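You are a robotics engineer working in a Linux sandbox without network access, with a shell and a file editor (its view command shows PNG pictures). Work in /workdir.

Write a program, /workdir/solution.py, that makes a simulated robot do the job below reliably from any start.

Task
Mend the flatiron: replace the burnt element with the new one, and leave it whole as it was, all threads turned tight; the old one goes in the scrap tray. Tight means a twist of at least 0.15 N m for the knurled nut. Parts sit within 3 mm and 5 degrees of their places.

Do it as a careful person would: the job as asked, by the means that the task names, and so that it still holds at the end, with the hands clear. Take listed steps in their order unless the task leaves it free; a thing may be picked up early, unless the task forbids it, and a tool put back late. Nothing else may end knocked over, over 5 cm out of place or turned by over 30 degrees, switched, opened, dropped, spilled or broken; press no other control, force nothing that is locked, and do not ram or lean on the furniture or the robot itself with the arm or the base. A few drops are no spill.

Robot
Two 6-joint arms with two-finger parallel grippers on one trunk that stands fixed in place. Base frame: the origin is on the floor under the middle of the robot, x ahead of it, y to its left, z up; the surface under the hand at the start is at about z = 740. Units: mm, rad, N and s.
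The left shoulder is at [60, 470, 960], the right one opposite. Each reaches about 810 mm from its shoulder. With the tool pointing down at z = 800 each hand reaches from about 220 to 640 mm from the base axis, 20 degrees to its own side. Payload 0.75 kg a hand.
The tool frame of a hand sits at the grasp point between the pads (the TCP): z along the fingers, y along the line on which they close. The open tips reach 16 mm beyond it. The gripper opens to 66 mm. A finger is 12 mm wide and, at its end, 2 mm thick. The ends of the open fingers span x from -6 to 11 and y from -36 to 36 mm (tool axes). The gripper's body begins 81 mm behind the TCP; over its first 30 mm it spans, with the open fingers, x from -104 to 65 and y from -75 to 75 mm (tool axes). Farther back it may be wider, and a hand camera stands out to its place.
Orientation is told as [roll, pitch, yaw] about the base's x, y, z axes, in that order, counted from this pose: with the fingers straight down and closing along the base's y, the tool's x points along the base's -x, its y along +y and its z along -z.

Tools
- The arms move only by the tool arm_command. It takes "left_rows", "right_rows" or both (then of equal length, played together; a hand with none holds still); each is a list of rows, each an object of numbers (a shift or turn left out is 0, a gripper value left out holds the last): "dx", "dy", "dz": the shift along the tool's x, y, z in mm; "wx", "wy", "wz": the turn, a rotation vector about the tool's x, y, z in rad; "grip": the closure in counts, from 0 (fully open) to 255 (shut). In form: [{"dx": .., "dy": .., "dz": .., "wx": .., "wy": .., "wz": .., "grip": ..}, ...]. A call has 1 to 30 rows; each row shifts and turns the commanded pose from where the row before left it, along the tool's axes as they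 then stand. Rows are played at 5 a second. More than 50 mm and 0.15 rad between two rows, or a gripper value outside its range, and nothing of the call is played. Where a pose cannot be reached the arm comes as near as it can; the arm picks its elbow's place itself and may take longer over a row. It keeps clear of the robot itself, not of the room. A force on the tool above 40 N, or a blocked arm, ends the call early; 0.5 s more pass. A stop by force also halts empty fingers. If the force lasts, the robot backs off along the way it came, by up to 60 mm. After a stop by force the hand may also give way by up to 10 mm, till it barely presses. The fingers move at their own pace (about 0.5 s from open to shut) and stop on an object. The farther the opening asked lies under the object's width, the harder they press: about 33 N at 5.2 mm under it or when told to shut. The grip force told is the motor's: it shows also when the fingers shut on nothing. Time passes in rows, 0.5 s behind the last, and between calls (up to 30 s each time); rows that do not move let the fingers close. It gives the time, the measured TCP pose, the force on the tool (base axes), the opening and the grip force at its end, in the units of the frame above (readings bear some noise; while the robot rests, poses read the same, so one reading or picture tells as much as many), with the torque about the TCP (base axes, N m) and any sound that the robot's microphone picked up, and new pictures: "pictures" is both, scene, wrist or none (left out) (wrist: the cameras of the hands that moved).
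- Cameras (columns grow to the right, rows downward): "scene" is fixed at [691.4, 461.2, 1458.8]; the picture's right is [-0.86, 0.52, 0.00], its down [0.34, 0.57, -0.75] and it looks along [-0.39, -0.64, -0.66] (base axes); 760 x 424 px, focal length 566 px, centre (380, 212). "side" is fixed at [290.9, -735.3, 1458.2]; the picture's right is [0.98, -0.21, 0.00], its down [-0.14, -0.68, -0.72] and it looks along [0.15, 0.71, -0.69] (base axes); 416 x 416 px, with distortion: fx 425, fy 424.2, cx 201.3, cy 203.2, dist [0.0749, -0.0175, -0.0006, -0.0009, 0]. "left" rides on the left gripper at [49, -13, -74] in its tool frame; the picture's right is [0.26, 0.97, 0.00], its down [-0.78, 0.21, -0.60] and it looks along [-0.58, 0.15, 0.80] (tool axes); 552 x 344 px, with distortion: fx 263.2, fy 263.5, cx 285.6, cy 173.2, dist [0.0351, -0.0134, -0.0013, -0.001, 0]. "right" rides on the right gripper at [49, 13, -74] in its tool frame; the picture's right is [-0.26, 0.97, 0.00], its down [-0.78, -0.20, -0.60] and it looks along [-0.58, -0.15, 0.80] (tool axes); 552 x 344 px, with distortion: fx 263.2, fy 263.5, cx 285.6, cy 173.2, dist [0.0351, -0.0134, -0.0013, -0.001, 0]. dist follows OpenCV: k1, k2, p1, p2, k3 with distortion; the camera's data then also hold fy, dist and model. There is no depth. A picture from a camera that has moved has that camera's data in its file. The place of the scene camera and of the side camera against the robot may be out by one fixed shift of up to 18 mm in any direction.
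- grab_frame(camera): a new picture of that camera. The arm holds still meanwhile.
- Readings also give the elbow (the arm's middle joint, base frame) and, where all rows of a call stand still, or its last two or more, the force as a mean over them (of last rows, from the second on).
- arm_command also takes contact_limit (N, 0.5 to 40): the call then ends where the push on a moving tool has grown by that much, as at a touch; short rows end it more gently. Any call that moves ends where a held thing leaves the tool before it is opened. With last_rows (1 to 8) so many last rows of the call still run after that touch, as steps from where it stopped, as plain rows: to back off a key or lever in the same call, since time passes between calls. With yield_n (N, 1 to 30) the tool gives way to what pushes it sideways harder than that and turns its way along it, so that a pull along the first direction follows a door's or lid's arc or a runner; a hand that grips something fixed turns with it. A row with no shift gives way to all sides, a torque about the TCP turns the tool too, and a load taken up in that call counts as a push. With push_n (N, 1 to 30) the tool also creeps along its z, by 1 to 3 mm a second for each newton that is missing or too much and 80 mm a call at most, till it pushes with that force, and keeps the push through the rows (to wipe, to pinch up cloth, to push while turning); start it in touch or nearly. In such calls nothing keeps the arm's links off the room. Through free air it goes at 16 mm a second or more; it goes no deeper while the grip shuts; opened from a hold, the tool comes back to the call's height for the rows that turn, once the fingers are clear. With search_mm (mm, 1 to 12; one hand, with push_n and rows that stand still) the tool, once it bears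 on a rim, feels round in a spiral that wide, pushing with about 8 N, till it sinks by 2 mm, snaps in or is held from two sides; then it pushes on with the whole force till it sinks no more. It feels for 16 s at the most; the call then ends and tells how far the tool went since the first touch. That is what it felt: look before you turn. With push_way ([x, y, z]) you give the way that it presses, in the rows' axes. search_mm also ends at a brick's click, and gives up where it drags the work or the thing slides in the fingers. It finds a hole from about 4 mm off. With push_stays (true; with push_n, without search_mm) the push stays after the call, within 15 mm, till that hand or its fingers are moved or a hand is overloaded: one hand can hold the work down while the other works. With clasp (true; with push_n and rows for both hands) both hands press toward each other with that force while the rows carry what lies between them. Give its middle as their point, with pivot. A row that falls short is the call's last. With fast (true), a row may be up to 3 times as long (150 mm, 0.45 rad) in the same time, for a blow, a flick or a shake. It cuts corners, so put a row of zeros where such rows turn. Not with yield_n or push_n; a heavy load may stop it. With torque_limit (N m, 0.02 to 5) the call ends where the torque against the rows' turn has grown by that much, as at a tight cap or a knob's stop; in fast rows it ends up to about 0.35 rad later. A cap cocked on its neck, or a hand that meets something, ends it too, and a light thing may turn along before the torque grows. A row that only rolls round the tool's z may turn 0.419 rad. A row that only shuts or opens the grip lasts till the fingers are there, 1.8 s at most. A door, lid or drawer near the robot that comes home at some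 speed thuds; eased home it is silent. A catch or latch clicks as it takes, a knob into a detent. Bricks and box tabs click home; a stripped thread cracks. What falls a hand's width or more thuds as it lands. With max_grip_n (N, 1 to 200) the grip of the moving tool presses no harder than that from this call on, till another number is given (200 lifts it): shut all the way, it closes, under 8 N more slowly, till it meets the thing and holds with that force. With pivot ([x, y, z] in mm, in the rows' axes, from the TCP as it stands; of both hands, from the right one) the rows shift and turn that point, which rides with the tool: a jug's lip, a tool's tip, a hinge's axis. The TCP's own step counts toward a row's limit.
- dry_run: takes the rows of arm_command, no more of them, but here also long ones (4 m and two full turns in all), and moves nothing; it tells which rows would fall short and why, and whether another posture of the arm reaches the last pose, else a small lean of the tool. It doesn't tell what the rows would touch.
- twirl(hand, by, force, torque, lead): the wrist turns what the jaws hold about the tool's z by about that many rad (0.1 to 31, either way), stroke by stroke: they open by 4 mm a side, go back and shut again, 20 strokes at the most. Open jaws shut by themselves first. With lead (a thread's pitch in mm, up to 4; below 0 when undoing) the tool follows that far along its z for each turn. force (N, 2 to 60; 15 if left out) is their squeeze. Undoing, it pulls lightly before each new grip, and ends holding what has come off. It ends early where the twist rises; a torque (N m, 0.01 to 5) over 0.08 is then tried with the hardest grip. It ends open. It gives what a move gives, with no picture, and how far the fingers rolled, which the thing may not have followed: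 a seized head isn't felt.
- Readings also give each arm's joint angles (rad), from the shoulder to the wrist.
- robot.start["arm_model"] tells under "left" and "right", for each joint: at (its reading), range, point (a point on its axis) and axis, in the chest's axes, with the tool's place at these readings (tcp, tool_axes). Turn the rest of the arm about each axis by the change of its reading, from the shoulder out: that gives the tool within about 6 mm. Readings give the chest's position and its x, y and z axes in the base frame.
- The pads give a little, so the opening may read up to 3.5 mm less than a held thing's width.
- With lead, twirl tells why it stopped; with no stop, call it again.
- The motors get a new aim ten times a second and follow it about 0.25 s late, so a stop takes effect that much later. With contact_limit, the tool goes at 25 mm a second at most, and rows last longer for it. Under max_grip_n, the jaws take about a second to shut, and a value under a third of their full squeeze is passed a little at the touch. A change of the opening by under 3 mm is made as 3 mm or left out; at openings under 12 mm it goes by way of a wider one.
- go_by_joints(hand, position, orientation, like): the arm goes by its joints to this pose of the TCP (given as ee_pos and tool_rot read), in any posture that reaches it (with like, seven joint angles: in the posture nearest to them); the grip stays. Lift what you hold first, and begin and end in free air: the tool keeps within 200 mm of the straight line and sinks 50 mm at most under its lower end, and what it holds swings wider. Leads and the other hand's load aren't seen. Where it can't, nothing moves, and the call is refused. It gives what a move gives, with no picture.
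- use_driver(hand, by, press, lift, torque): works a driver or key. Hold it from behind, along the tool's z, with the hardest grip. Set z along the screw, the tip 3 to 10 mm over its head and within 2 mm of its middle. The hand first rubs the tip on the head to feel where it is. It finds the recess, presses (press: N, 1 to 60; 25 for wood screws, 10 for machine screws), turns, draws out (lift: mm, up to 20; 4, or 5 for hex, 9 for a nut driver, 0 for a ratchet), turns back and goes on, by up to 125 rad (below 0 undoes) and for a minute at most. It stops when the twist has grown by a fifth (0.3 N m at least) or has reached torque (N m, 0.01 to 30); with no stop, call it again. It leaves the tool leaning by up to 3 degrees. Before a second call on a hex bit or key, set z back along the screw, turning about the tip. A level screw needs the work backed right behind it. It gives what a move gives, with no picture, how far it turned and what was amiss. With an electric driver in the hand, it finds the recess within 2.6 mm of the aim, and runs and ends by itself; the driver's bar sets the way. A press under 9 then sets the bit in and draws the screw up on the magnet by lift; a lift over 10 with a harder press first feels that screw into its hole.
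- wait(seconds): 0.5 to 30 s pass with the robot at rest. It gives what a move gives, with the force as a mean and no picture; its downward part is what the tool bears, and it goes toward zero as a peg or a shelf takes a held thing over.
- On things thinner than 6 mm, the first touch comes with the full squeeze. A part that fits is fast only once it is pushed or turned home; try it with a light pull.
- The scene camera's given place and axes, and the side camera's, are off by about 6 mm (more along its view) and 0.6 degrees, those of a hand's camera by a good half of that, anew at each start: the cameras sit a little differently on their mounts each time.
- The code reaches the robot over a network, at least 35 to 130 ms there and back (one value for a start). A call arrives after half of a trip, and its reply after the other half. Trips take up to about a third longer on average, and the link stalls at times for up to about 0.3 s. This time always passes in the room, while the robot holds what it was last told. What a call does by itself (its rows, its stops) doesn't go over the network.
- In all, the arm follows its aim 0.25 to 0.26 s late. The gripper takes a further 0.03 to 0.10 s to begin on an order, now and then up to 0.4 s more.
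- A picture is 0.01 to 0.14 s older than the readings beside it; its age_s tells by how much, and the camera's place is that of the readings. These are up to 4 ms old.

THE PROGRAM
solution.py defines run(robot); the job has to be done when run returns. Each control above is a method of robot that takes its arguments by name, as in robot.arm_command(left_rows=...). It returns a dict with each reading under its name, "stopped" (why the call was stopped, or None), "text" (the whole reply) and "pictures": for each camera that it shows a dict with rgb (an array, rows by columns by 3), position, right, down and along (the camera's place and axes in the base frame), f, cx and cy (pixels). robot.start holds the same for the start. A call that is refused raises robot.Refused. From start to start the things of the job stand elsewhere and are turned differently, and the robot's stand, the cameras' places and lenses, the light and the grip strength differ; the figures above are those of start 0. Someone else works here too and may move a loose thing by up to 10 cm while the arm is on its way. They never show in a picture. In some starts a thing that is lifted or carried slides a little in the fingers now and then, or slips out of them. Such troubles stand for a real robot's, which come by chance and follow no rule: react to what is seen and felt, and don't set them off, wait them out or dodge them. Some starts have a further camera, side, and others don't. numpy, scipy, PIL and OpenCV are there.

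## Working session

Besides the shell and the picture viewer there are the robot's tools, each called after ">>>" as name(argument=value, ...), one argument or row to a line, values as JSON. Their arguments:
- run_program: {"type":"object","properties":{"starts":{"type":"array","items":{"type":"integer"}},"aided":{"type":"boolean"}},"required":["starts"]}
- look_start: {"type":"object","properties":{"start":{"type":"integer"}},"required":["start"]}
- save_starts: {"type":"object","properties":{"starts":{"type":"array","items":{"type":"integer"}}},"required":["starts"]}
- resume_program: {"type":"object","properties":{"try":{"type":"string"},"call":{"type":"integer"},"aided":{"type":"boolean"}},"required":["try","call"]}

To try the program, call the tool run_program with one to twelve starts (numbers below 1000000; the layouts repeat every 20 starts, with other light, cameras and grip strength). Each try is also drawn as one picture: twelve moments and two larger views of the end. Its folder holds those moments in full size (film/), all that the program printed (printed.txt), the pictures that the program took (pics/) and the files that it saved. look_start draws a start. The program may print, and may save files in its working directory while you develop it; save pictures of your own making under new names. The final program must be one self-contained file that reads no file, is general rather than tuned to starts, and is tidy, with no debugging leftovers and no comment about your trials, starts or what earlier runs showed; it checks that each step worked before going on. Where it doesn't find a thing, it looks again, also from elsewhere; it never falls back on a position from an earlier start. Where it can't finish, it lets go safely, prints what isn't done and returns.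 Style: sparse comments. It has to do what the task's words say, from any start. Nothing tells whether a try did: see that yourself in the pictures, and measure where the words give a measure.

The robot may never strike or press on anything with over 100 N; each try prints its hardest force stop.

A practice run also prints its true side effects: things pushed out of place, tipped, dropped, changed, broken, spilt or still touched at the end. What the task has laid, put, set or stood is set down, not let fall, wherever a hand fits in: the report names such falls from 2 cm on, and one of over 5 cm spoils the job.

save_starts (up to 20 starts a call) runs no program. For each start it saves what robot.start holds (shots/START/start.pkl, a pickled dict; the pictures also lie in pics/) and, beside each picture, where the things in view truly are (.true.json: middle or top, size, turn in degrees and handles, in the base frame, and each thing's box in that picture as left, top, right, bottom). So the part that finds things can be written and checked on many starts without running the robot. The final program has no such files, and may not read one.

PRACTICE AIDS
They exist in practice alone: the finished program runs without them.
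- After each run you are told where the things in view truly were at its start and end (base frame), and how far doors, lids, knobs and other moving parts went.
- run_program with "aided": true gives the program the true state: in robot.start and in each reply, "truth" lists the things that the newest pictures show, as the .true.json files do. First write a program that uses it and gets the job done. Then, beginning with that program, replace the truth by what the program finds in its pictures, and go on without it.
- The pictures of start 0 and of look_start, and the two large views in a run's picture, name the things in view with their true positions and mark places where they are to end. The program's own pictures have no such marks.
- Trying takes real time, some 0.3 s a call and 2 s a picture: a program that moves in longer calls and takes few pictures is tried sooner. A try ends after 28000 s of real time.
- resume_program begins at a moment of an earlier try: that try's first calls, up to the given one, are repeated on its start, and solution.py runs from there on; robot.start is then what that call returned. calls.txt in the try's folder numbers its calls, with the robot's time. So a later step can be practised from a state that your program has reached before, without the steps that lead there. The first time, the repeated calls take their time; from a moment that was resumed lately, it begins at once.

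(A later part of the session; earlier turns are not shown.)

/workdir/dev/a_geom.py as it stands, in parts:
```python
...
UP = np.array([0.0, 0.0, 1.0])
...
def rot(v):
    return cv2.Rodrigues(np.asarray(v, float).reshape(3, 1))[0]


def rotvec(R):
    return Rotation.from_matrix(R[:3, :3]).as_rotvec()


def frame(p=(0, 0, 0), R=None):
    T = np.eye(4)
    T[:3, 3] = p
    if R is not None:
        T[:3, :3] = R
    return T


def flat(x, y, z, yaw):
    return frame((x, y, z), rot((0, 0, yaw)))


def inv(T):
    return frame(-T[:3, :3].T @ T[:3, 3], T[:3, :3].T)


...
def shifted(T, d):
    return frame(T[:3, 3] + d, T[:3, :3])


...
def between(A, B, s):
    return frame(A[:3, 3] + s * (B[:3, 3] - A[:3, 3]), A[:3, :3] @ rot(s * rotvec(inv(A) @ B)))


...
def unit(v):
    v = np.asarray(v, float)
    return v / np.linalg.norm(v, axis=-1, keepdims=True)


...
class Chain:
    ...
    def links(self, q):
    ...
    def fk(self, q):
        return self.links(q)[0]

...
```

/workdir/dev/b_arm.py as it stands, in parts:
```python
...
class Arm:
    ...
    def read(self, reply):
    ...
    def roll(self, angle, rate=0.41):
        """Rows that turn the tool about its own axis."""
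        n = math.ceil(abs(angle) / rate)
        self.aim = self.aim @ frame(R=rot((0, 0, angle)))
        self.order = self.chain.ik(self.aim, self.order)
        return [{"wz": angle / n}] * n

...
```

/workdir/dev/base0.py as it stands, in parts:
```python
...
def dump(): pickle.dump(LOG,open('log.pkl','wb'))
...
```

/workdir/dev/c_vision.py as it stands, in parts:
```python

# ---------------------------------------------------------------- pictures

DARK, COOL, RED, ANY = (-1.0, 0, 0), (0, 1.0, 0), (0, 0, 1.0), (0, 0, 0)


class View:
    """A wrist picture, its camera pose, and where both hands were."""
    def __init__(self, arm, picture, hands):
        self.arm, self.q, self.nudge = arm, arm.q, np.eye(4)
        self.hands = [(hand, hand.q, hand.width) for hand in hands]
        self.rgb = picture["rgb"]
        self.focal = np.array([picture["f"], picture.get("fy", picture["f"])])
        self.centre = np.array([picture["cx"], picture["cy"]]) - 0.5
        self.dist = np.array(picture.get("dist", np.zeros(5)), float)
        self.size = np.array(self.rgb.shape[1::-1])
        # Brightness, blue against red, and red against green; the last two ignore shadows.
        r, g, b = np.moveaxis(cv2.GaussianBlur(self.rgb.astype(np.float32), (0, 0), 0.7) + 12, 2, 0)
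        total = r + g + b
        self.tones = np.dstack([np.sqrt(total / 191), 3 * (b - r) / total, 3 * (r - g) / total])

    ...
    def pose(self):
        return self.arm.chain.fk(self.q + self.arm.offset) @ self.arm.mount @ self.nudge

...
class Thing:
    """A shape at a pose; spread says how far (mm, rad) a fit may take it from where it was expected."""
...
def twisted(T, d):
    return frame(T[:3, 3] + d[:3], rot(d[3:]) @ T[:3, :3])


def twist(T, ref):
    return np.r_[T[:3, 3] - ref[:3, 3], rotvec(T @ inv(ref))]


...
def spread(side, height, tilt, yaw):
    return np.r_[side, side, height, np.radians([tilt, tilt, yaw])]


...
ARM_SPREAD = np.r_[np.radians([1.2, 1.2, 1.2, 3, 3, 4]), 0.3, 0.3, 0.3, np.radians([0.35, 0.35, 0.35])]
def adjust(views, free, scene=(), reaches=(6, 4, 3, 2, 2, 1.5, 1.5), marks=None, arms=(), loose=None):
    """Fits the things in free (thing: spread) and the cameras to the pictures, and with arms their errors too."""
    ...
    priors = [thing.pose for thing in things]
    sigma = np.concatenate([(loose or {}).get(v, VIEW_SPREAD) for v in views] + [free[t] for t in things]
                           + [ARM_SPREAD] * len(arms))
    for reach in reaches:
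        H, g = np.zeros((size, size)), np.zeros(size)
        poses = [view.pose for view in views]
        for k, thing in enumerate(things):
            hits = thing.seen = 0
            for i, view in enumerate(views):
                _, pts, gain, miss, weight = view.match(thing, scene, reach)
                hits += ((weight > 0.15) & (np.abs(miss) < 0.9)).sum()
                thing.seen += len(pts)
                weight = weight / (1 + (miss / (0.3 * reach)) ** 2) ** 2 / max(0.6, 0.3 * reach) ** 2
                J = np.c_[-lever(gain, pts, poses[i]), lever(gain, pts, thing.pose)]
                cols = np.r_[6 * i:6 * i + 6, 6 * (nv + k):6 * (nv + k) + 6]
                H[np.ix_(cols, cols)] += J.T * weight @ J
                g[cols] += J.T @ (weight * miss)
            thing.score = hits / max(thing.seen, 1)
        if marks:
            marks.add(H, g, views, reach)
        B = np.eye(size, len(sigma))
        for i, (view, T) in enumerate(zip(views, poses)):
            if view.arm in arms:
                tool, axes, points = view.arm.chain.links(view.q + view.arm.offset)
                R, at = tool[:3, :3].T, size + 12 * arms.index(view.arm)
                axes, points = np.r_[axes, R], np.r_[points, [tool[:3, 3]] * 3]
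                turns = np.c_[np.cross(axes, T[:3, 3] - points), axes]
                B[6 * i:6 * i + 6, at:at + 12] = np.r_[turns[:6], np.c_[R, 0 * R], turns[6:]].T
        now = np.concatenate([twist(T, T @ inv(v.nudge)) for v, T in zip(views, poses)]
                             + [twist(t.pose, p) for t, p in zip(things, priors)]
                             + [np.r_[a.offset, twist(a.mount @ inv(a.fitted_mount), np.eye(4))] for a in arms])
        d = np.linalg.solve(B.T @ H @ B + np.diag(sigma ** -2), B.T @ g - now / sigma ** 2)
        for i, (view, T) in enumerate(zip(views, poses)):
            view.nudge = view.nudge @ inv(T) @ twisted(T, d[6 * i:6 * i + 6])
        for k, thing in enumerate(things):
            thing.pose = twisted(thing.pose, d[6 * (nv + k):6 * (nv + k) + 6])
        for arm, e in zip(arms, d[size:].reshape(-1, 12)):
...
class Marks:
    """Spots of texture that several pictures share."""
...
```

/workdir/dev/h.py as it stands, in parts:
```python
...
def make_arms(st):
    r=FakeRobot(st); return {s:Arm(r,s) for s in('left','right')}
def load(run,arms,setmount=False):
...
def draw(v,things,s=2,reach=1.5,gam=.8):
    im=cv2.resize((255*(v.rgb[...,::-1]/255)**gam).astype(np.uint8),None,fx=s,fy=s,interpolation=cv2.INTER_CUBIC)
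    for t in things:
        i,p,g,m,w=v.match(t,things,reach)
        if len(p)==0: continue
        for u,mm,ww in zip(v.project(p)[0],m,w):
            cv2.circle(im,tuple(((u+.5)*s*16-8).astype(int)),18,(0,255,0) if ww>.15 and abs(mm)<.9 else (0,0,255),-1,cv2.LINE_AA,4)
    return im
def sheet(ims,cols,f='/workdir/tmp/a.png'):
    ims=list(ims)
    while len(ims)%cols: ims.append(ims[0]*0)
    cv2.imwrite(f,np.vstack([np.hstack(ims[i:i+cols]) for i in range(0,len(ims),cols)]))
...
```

View /workdir/tmp/a.png

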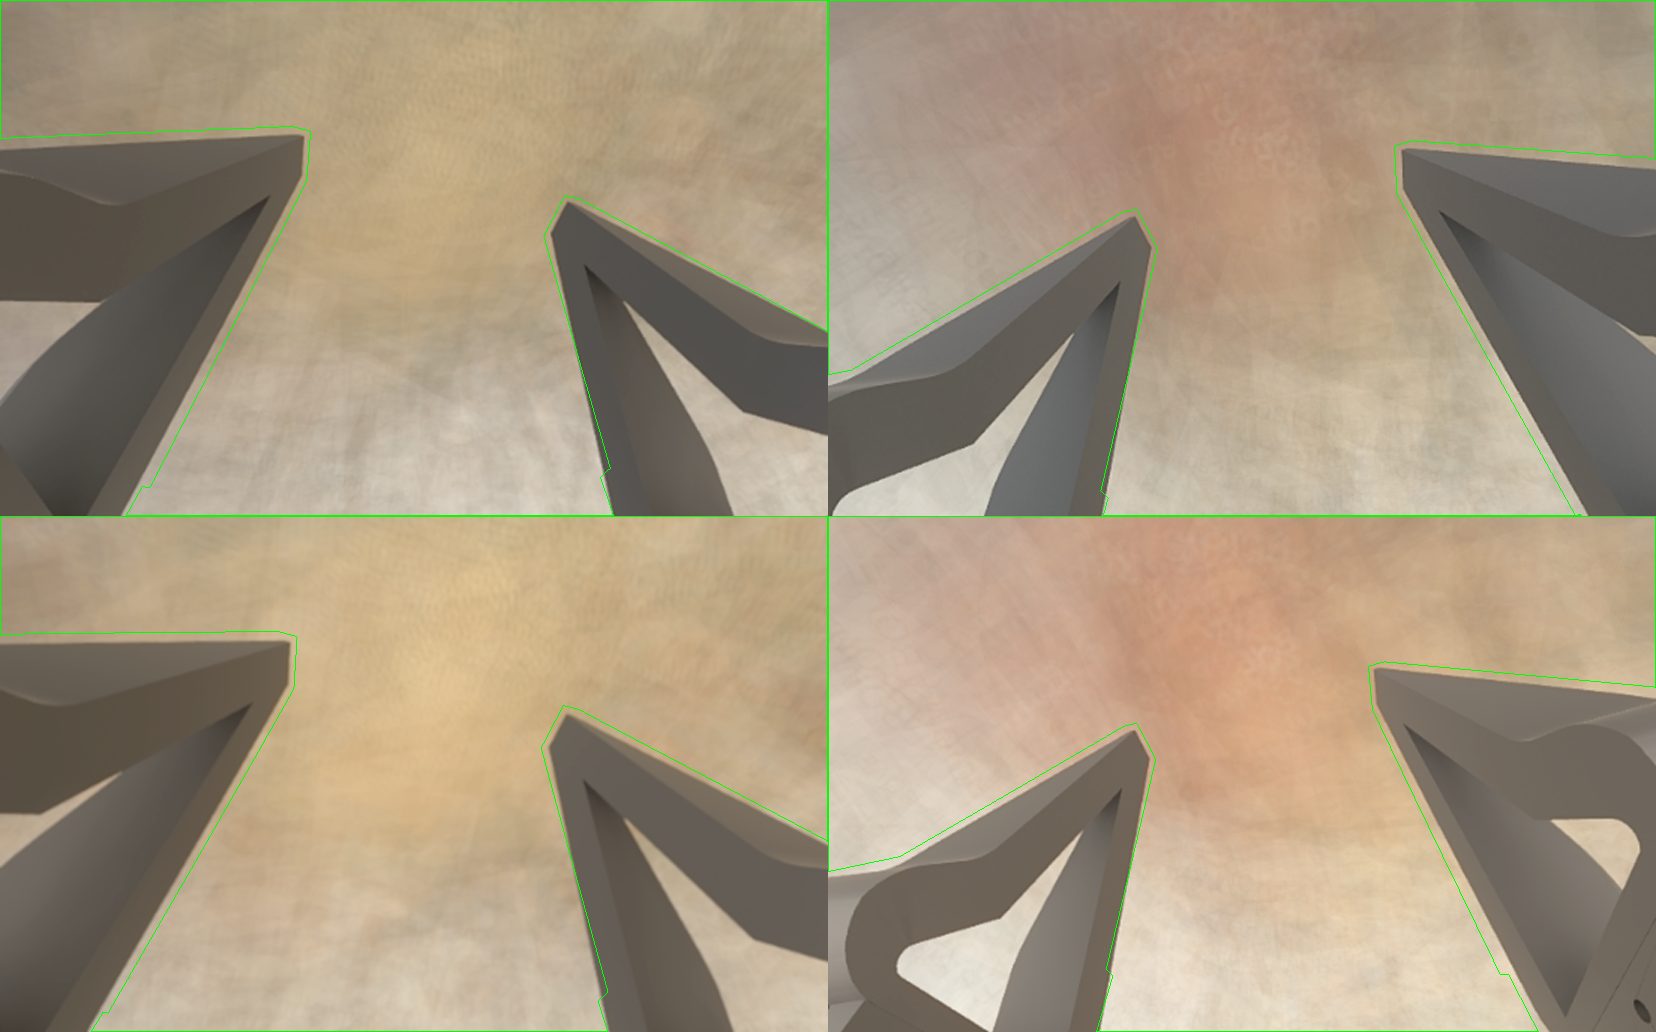

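```bash
cd /workdir && python3 - <<'E'
s=open('dev/c_vision.py').read()
s=s.replace("DARK, COOL, RED, ANY = (-1.0, 0, 0), (0, 1.0, 0), (0, 0, 1.0), (0, 0, 0)\n\n\n","")
s=s.replace("pictures\n\nclass View","pictures\n\nclass View")
open('dev/c_vision.py','w').write(s)
E
cat > dev/c_shapes.py <<'E'


# ---------------------------------------------------------------- shapes

# How the inside of an edge differs from its outside, in the terms of View.tones.
DARK, COOL, WARM, RED, ANY = (-1, 0, 0), (0, 1, 0), (0, -1, 0), (0, 0, 1), (0, 0, 0)


def solid(pts, shrink=0.0):
    """Outward planes of the convex hull of the points."""
    planes = spatial.ConvexHull(np.array(pts, float)).equations
    return planes[np.unique(planes.round(3), axis=0, return_index=True)[1]] + [0, 0, 0, shrink]


def box(xs, ys, zs):
    return [(x, y, z) for x in xs for y in ys for z in zs]


def oblong(x0, x1, half, z):
    return np.array([(x0, -half, z), (x1, -half, z), (x1, half, z), (x0, half, z)], float)


def circle(x, radius, z, n=16):
    a = np.arange(n) * 2 * math.pi / n
    return np.c_[x + radius * np.cos(a), radius * np.sin(a), np.full(n, z)]


class Shape:
    """Edge points with their directions and tones, and convex solids that hide what lies behind them."""

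    def __init__(self):
        self.points = self.along = self.out = self.tones = np.zeros((0, 3))
        self.solids = []

    def add(self, points, along, tone, up=UP):
        along = np.broadcast_to(unit(along), points.shape)
        self.points, self.along = np.r_[self.points, points], np.r_[self.along, along]
        self.out = np.r_[self.out, np.cross(along, up)]
        self.tones = np.r_[self.tones, np.broadcast_to(tone, points.shape)]

    def line(self, a, b, tone, gap=4.0, up=UP):
        a, b = np.array(a, float), np.array(b, float)
        n = max(1, round(np.linalg.norm(b - a) / gap))
        self.add(a + (np.arange(n)[:, None] + 0.5) / n * (b - a), b - a, tone, up)

    def loop(self, corners, tone, gap=4.0):
        for a, b in zip(corners, np.roll(corners, -1, 0)):
            self.line(a, b, tone, gap)

    def ring(self, x, radius, z, tone, n=16):
        self.add(circle(x, radius, z, n), np.cross(UP, circle(0, 1, 0, n)), tone)

    def block(self, *pts):
        self.solids.append(solid(np.concatenate(pts), 0.3))


FINGER = [solid(box((-3, 9.5), (-1, 3), (17,)) + box((-15, 18), (0, 46), (-50,))),
          solid(box((-20, 22), (3, 60), (-38, -80)))]
PALM = solid(box((-104, 65), (-75, 75), (-70, -260)))
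E
cat >> dev/h.py <<'E'
def calib(A,st,name='cal'):
    for s,(o,m,f) in pickle.load(open(f'/workdir/tmp/{name}{st}.pkl','rb')).items(): A[s].offset,A[s].mount,A[s].fitted_mount=o,m,f
def showcal(A):
    for a in A.values(): print('  ',np.degrees(a.offset),twist(a.mount@inv(a.fitted_mount),np.eye(4))*[1,1,1,57,57,57])
E
cat > tmp/p.py <<'E'
exec(open('/workdir/dev/h.py').read())
B=Shape(); B.loop(oblong(-310,310,145,0),WARM,12)
for st in (1,22):
    A=make_arms(st); V=load(f'003_start{st}',A); calib(A,st)
    ARM_SPREAD[6:9]=5
    M=Marks(V); adjust(V,{},reaches=(4,3,2,1.5,1.5),marks=M,arms=list(A.values())); print(M.error); showcal(A)
    b=Thing('board',B,flat(413,0,753,-math.pi/2))
    adjust(V,{b:spread(20,20,3,3)},reaches=(20,15,10,6,4,3,2,2,1.5,1.5)); print(b.pose[:3,3],np.degrees(rotvec(b.pose@inv(flat(0,0,0,-math.pi/2)))),b.score)
    adjust(V,{b:spread(20,20,3,3)},reaches=(4,3,2,2,1.5,1.5),marks=M,arms=list(A.values())); print(b.pose[:3,3],np.degrees(rotvec(b.pose@inv(flat(0,0,0,-math.pi/2)))),b.score,M.error); showcal(A)
    print(np.std([twist(v.nudge,np.eye(4)) for v in V],0)*[1,1,1,57,57,57])
    if st==1: sheet([draw(v,[b],1) for v in V[::8]],3)
    T0=b.pose
    for s in np.arange(.25,1.1,.25):
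        b.pose=between(T0,flat(420,0,752,-math.pi/2),s)
        adjust(V,{b:spread(.01,.01,.001,.001)},reaches=(6,4,3,2,1.5),marks=M,arms=list(A.values()))
    print('anchored',b.score,M.error); showcal(A)
    print(np.std([twist(v.nudge,np.eye(4)) for v in V],0)*[1,1,1,57,57,57])
E
time python3 tmp/p.py
```

```text
0.3797649233712321
   [ 1.22  0.13  0.52 -2.75  0.07  2.59] [-2.93 -0.16 -0.75 -0.03  0.02 -0.02]
   [-0.72  0.35 -0.11  1.24  2.71 -5.33] [ 1.33 -2.79  4.1  -0.12  0.16 -0.04]
[411.75   0.29 751.08] [-0.21 -0.03 -0.37] 0.8178766261015527
[411.47   0.45 750.7 ] [-0.23 -0.12 -0.38] 0.7675052410901467 0.3437448659891885
   [ 1.24  0.12  0.55 -2.76  0.08  2.6 ] [-3.13 -0.1  -0.69 -0.01  0.05 -0.02]
   [-0.69  0.32 -0.04  1.24  2.66 -5.3 ] [ 1.15 -2.83  4.18 -0.14  0.19 -0.04]
[0.12 0.12 0.16 0.03 0.04 0.04]Traceback (most recent call last):
  File "/workdir/tmp/p.py", line 15, in <module>
    adjust(V,{b:spread(.01,.01,.001,.001)},reaches=(6,4,3,2,1.5),marks=M,arms=list(A.values()))
    ~~~~~~^^^^^^^^^^^^^^^^^^^^^^^^^^^^^^^^^^^^^^^^^^^^^^^^^^^^^^^^^^^^^^^^^^^^^^^^^^^^^^^^^^^^^
  File "<string>", line 165, in adjust
  File "<string>", line 118, in twist
  File "<string>", line 24, in rotvec
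  File "scipy/spatial/transform/_rotation.pyx", line 1143, in scipy.spatial.transform._rotation.Rotation.from_matrix
ValueError: Non-positive determinant (left-handed or null coordinate frame) in rotation matrix 0: [[-1.08e+11  1.38e+11 -3.67e+11]
 [ 1.38e+11 -1.77e+11  4.70e+11]
 [-3.67e+11  4.70e+11 -1.25e+12]].

real	1m34.680s
user	2m45.396s
sys	0m2.020s
```

View /workdir/tmp/a.png

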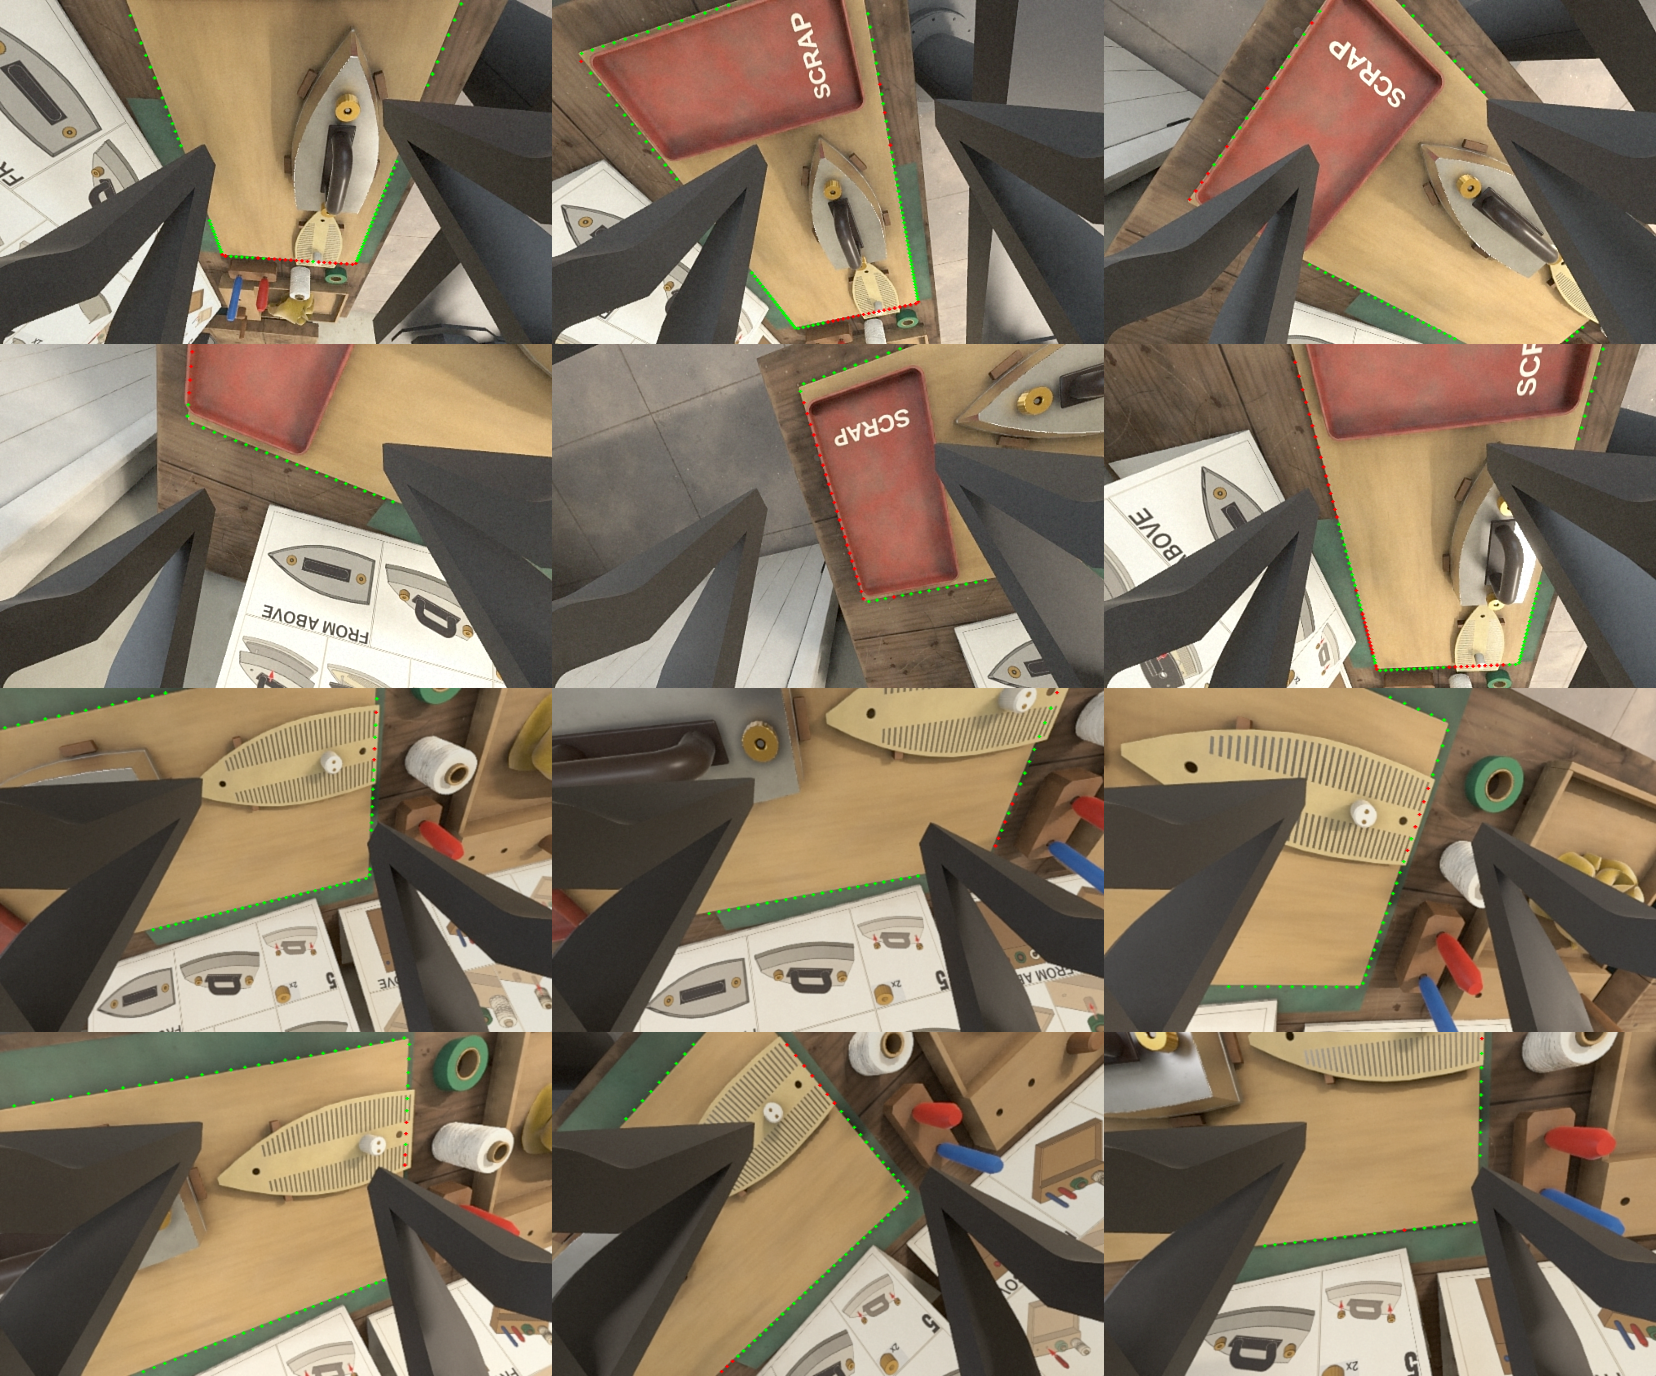

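```bash
cd /workdir && python3 - <<'E'
s=open('dev/c_vision.py').read()
s=s.replace("arm, arm.q, np.eye(4)","arm, arm.q, np.zeros(6)")
s=s.replace("return self.arm.chain.fk(self.q + self.arm.offset) @ self.arm.mount @ self.nudge","return twisted(self.arm.chain.fk(self.q + self.arm.offset) @ self.arm.mount, self.nudge)")
s=s.replace("[twist(T, T @ inv(v.nudge)) for v, T in zip(views, poses)]","[view.nudge for view in views]")
s=s.replace("""        for i, (view, T) in enumerate(zip(views, poses)):
            view.nudge = view.nudge @ inv(T) @ twisted(T, d[6 * i:6 * i + 6])
""","""        for i, view in enumerate(views):
            view.nudge = view.nudge + d[6 * i:6 * i + 6]
""")
open('dev/c_vision.py','w').write(s)
E
cat > tmp/p.py <<'E'
exec(open('/workdir/dev/h.py').read())
B=Shape(); B.loop(oblong(-310,310,145,0),WARM,8)
B.block(box((180,306),(-125,125),(1,22))); B.block(box((-310,-102),(-105,-15),(9,13))); B.block(box((-63,155),(-114,-6),(1,42))); B.block(box((-30,78),(-70,-50),(1,94)))
st=int(sys.argv[1])
A=make_arms(st); V=load(f'003_start{st}',A); calib(A,st)
M=Marks(V); adjust(V,{},reaches=(4,3,2,1.5,1.5),marks=M)
b=Thing('board',B,flat(413,0,753,-math.pi/2))
adjust(V,{b:spread(20,20,3,3)},reaches=(20,15,10,6,4,3,2,2,1.5,1.5))
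loose={v:spread(3,3,.7,.7) for v in V}
adjust(V,{b:spread(20,20,3,3)},reaches=(3,2,2,1.5,1.5,1.5,1.5),marks=M,loose=loose); print(b.pose[:3,3],np.degrees(rotvec(b.pose@inv(flat(0,0,0,-math.pi/2)))),b.score,M.error)
G=flat(420,0,752,-math.pi/2)@inv(b.pose)
pickle.dump([(v.arm.side,v.q,G@v.pose,v.arm.fitted_mount,int((M.view==i).sum())) for i,v in enumerate(V)],open(f'tmp/true{st}.pkl','wb'))
E
export OMP_NUM_THREADS=1; python3 tmp/p.py 1 & python3 tmp/p.py 22; wait
cat > tmp/p2.py <<'E'
exec(open('/workdir/dev/h.py').read())
from scipy.optimize import least_squares
for st in(1,22):
  A=make_arms(st); D=pickle.load(open(f'tmp/true{st}.pkl','rb'))
  for s in A:
    ch=A[s].chain; d=[x for x in D if x[0]==s and x[4]>70]
    taus=[];dirs=[];last=d[0][1]
    for x in d:
        T,ax,pt=ch.links(x[1]); ms=[(0.8,(pt[1]+pt[2])/2,1),(0.9,(pt[2]+pt[4])/2,2),(0.9,T[:3,3]-T[:3,2]*120,5)]
        taus.append(np.array([sum(m*np.cross((c-pt[j])/1000,[0,0,-9.81])@ax[j] for m,c,k in ms if k>=j) for j in range(6)]))
    def res(y,mode):
        out=[]
        for x,tau in zip(d,taus):
            q=x[1]+y[:6]
            if 'c' in mode: q=q+y[12:18]*tau
            if 'g' in mode: q=q+y[24:30]*(x[1]-[.7,.4,1.4,0,1.4,0])
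            T,ax,pt=ch.links(q)
            if 'l' in mode: T=shifted(T,unit(pt[2]-pt[1])*y[30]+unit(pt[4]-pt[2])*y[31]+T[:3,2]*0)
            if 'b' in mode: T=shifted(T,y[18:21])
            if 'r' in mode: T=frame(pt[1])@frame(R=rot(y[21:24]))@frame(-pt[1])@T
            C=T@twisted(np.eye(4),y[6:12])@x[3]
            out.append(twist(x[2]@frame((0,0,150)),C@frame((0,0,150)))*[1,1,1,200,200,200])
        return np.array(out)
    w=np.r_[[3]*6,[.05]*3,[50]*3,[10]*6,[.02]*3,[10]*3,[5]*6,.03,.03]
    for mode in('','c','b','l','g','br','cb','cbrlg'):
        r=least_squares(lambda y:np.r_[res(y,mode).ravel(),y*w],np.zeros(32),method='lm',max_nfev=150); y=r.x
        print(st,s,mode.ljust(6),res(y,mode).std(0),res(y,mode).mean(0)[:3],'off',np.degrees(y[:6]),'cam',y[6:9],*[f'{k} {v}' for k,v in dict(c=np.degrees(y[12:18]),b=y[18:21],r=np.degrees(y[21:24]),g=np.degrees(y[24:30]),l=y[30:]).items() if k in mode])
E
python3 tmp/p2.py
```

```text
[415.16   4.24 755.88] [-0.17 -0.69  0.39] 0.8764973848489961 0.30618438537858494
[411.68  -1.13 750.95] [-0.25  0.03 -0.4 ] 0.9031610637230306 0.33109483527141176
1 left        [0.72 0.95 0.86 0.36 0.45 0.38] [ 0.23 -0.25  0.06] off [ 0.74  0.92 -0.9  -2.93  0.62  2.51] cam [-4.03 -0.04 -1.39]
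1 left c      [0.74 0.94 0.55 0.5  0.52 0.29] [ 0.18 -0.19  0.07] off [ 0.74  1.71 -1.54 -2.93  0.5   2.51] cam [-3.81  0.03 -2.72] c [ 0.   -0.08  0.18 -0.54 -0.45  0.01]
1 left b      [0.34 0.32 0.41 0.32 0.37 0.21] [ 0. -0.  0.] off [ 0.83 -0.    0.65 -2.95  0.19  2.62] cam [-3.43  0.08 -0.86] b [ 4.71 -4.11  0.86]
1 left l      [0.67 0.81 0.71 0.32 0.38 0.29] [ 0.12 -0.12  0.02] off [ 0.76  0.45 -0.15 -2.94  0.5   2.54] cam [-3.62  0.13 -0.52] l [1.65 2.64]
1 left g      [0.36 0.55 0.63 0.48 0.49 0.51] [ 0.1  -0.09  0.06] off [ 0.83  1.13 -0.96 -2.97  0.57  2.53] cam [-3.64  0.07 -2.7 ] g [-0.72 -0.31  0.18  0.18  0.07  0.05]
1 left br     [0.35 0.29 0.37 0.29 0.37 0.21] [ 0. -0.  0.] off [ 0.75  0.17  0.66 -2.8   0.16  2.57] cam [-3.47  0.16 -0.85] b [ 4.84 -3.89  0.96] r [-0.   -0.24 -0.07]
1 left cb     [0.33 0.31 0.37 0.28 0.33 0.21] [ 0. -0.  0.] off [ 0.83 -0.18  0.07 -2.96  0.12  2.62] cam [-3.54  0.06  0.39] c [0.   0.01 0.19 0.41 0.18 0.01] b [ 4.86 -4.44  1.98]
1 left cbrlg  [0.26 0.23 0.27 0.25 0.32 0.2 ] [ 0. -0.  0.] off [ 0.74 -0.37  1.55 -2.82  0.08  2.58] cam [-3.54  0.11  0.08] c [ 0.    0.03 -0.14 -0.56  0.07  0.  ] b [ 6.54 -5.7   1.18] r [ 0.   -0.21 -0.07] g [ 0.14 -0.38 -0.39 -0.67 -0.36  0.  ] l [-0.3  -1.12]
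1 right        [0.82 1.53 1.22 0.8  0.64 0.42] [0.47 0.08 0.  ] off [-1.29  1.28 -1.83  1.11  3.11 -6.29] cam [ 0.18 -3.56  4.67]
1 right c      [0.66 1.58 0.46 0.96 0.56 0.29] [ 0.34 -0.03  0.04] off [-1.31  2.53 -3.45  1.15  2.97 -6.3 ] cam [ 0.34 -3.52  3.32] c [ 0.   -0.14  0.44 -0.79 -0.48 -0.05]
1 right b      [0.48 0.39 0.45 0.42 0.4  0.21] [ 0. -0. -0.] off [-0.37 -0.01  0.03  1.34  2.73 -5.41] cam [ 0.79 -2.91  4.37] b [11.34 -1.12 -1.54]
1 right l      [0.92 1.44 0.8  0.72 0.67 0.38] [ 0.32 -0.08  0.01] off [-1.29  0.59 -0.98  1.12  3.1  -6.28] cam [ 0.56 -3.58  5.16] l [-0.16  4.47]
1 right g      [0.76 1.24 0.53 0.91 0.59 0.42] [ 0.27 -0.13  0.03] off [-1.24  1.55 -1.65  1.14  2.8  -6.27] cam [ 0.67 -3.62  1.98] g [-0.74 -0.83 -0.01  0.49  0.26 -0.04]
1 right br     [0.45 0.41 0.35 0.39 0.33 0.2 ] [ 0. -0. -0.] off [-0.33  0.63 -0.04  1.17  2.71 -5.36] cam [ 0.83 -2.82  4.4 ] b [10.88 -1.11 -1.33] r [ 0.55 -0.27 -0.03]
1 right cb     [0.47 0.39 0.43 0.41 0.41 0.19] [ 0. -0. -0.] off [-0.39  0.22 -0.75  1.34  2.62 -5.42] cam [ 0.71 -2.9   4.64] c [ 0.   -0.02  0.21 -0.04 -0.09 -0.02] b [10.99 -1.29 -0.55]
1 right cbrlg  [0.34 0.39 0.27 0.36 0.34 0.2 ] [ 0. -0. -0.] off [-0.33  1.26 -0.26  1.16  2.51 -5.36] cam [ 0.77 -2.86  4.85] c [ 0.   -0.08  0.11  0.72 -0.32  0.01] b [11.19 -0.64 -0.2 ] r [ 0.58 -0.29 -0.03] g [-0.03  0.07 -0.38  0.33 -0.39 -0.03] l [ 0.02 -0.36]
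22 left        [0.89 1.64 1.27 0.7  0.67 0.61] [ 0.48 -0.22  0.07] off [-0.4   1.57 -2.28 -0.9   3.27 -0.78] cam [-6.41  3.02  1.75]
22 left c      [0.79 1.61 0.74 0.97 0.72 0.43] [ 0.38 -0.13  0.09] off [-0.4   2.82 -3.11 -0.91  3.09 -0.77] cam [-6.13  3.1  -0.46] c [ 0.   -0.13  0.24 -1.3  -0.53  0.  ]
22 left b      [0.51 0.34 0.58 0.41 0.38 0.28] [ 0. -0.  0.] off [ 0.35  0.22  0.09 -0.79  2.57 -0.06] cam [-5.71  2.81  2.3 ] b [10.97 -1.98  1.44]
22 left l      [0.97 1.4  0.92 0.62 0.61 0.5 ] [ 0.32 -0.02  0.03] off [-0.37  0.82 -1.2  -0.93  3.19 -0.74] cam [-5.8   3.28  3.11] l [1.79 4.49]
22 left g      [0.59 1.1  0.79 0.92 0.72 0.63] [0.28 0.02 0.08] off [-0.26  1.89 -2.14 -0.95  3.   -0.75] cam [-6.01  3.16 -1.27] g [-1.   -0.62  0.18  0.64  0.3   0.05]
22 left br     [0.44 0.36 0.35 0.26 0.32 0.19] [ 0. -0.  0.] off [ 0.37 -0.41  0.07 -1.16  2.62  0.07] cam [-5.62  2.61  2.36] b [10.63 -2.45  1.46] r [ 0.16  0.74 -0.03]
22 left cb     [0.5  0.31 0.59 0.36 0.37 0.28] [ 0. -0.  0.] off [ 0.36  0.15 -0.36 -0.8   2.52 -0.05] cam [-5.77  2.82  3.59] c [0.   0.   0.14 0.56 0.19 0.  ] b [11.14 -2.15  2.72]
22 left cbrlg  [0.29 0.24 0.26 0.2  0.28 0.18] [ 0. -0.  0.] off [ 0.37 -0.42  0.28 -1.17  2.32  0.07] cam [-5.75  2.6   2.77] c [ 0.   -0.03  0.05  0.16  0.03  0.  ] b [11.72 -3.78  3.57] r [ 0.21  0.79 -0.03] g [-0.03 -0.05 -0.3  -0.08 -0.18 -0.01] l [-1.11 -0.57]
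22 right        [0.85 0.78 0.76 0.64 0.59 0.31] [ 0.18 -0.14 -0.03] off [-1.73  0.12  0.11  3.87  0.05  2.93] cam [ 4.59  0.69 -5.72]
22 right c      [0.81 0.79 0.67 0.66 0.55 0.31] [ 0.14 -0.16 -0.01] off [-1.73  0.48 -1.23  3.88  0.01  2.92] cam [ 4.57  0.74 -5.76] c [ 0.   -0.05  0.36  0.02 -0.26 -0.02]
22 right b      [0.66 0.37 0.72 0.34 0.34 0.31] [ 0. -0. -0.] off [-1.06 -0.25  0.46  4.01  0.06  3.56] cam [ 4.78  1.25 -6.32] b [ 5.45 -3.47 -1.86]
22 right l      [0.68 0.85 0.7  0.65 0.57 0.35] [ 0.19 -0.11  0.  ] off [-1.73  0.13 -0.07  3.88  0.2   2.94] cam [ 4.62  0.71 -6.66] l [-2.03  0.78]
22 right g      [0.71 0.75 0.65 0.64 0.56 0.3 ] [ 0.13 -0.17 -0.01] off [-1.71  0.16  0.29  3.88 -0.17  2.92] cam [ 4.68  0.69 -6.85] g [-0.28 -0.63 -0.39  0.06  0.04 -0.02]
22 right br     [0.5  0.37 0.32 0.24 0.27 0.22] [ 0. -0. -0.] off [-0.95  0.09  0.27  3.51  0.09  3.69] cam [ 4.88  1.47 -5.88] b [ 4.24 -3.03 -1.08] r [ 0.55  0.27 -0.09]
22 right cb     [0.67 0.35 0.7  0.33 0.34 0.3 ] [ 0. -0. -0.] off [-1.07 -0.03 -0.43  4.   -0.06  3.55] cam [ 4.71  1.27 -6.18] c [ 0.   -0.02  0.24  0.   -0.27 -0.01] b [ 5.12 -3.63 -1.09]
22 right cbrlg  [0.31 0.27 0.24 0.24 0.24 0.21] [ 0. -0.  0.] off [-0.95 -0.08 -0.08  3.5  -0.08  3.69] cam [ 4.85  1.44 -6.58] c [ 0.    0.03  0.07  0.34 -0.06 -0.02] b [ 5.32 -1.89  0.48] r [ 0.47  0.37 -0.09] g [-0.11 -0.23  0.01  0.23  0.01 -0.01] l [-1.68 -1.69]
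```

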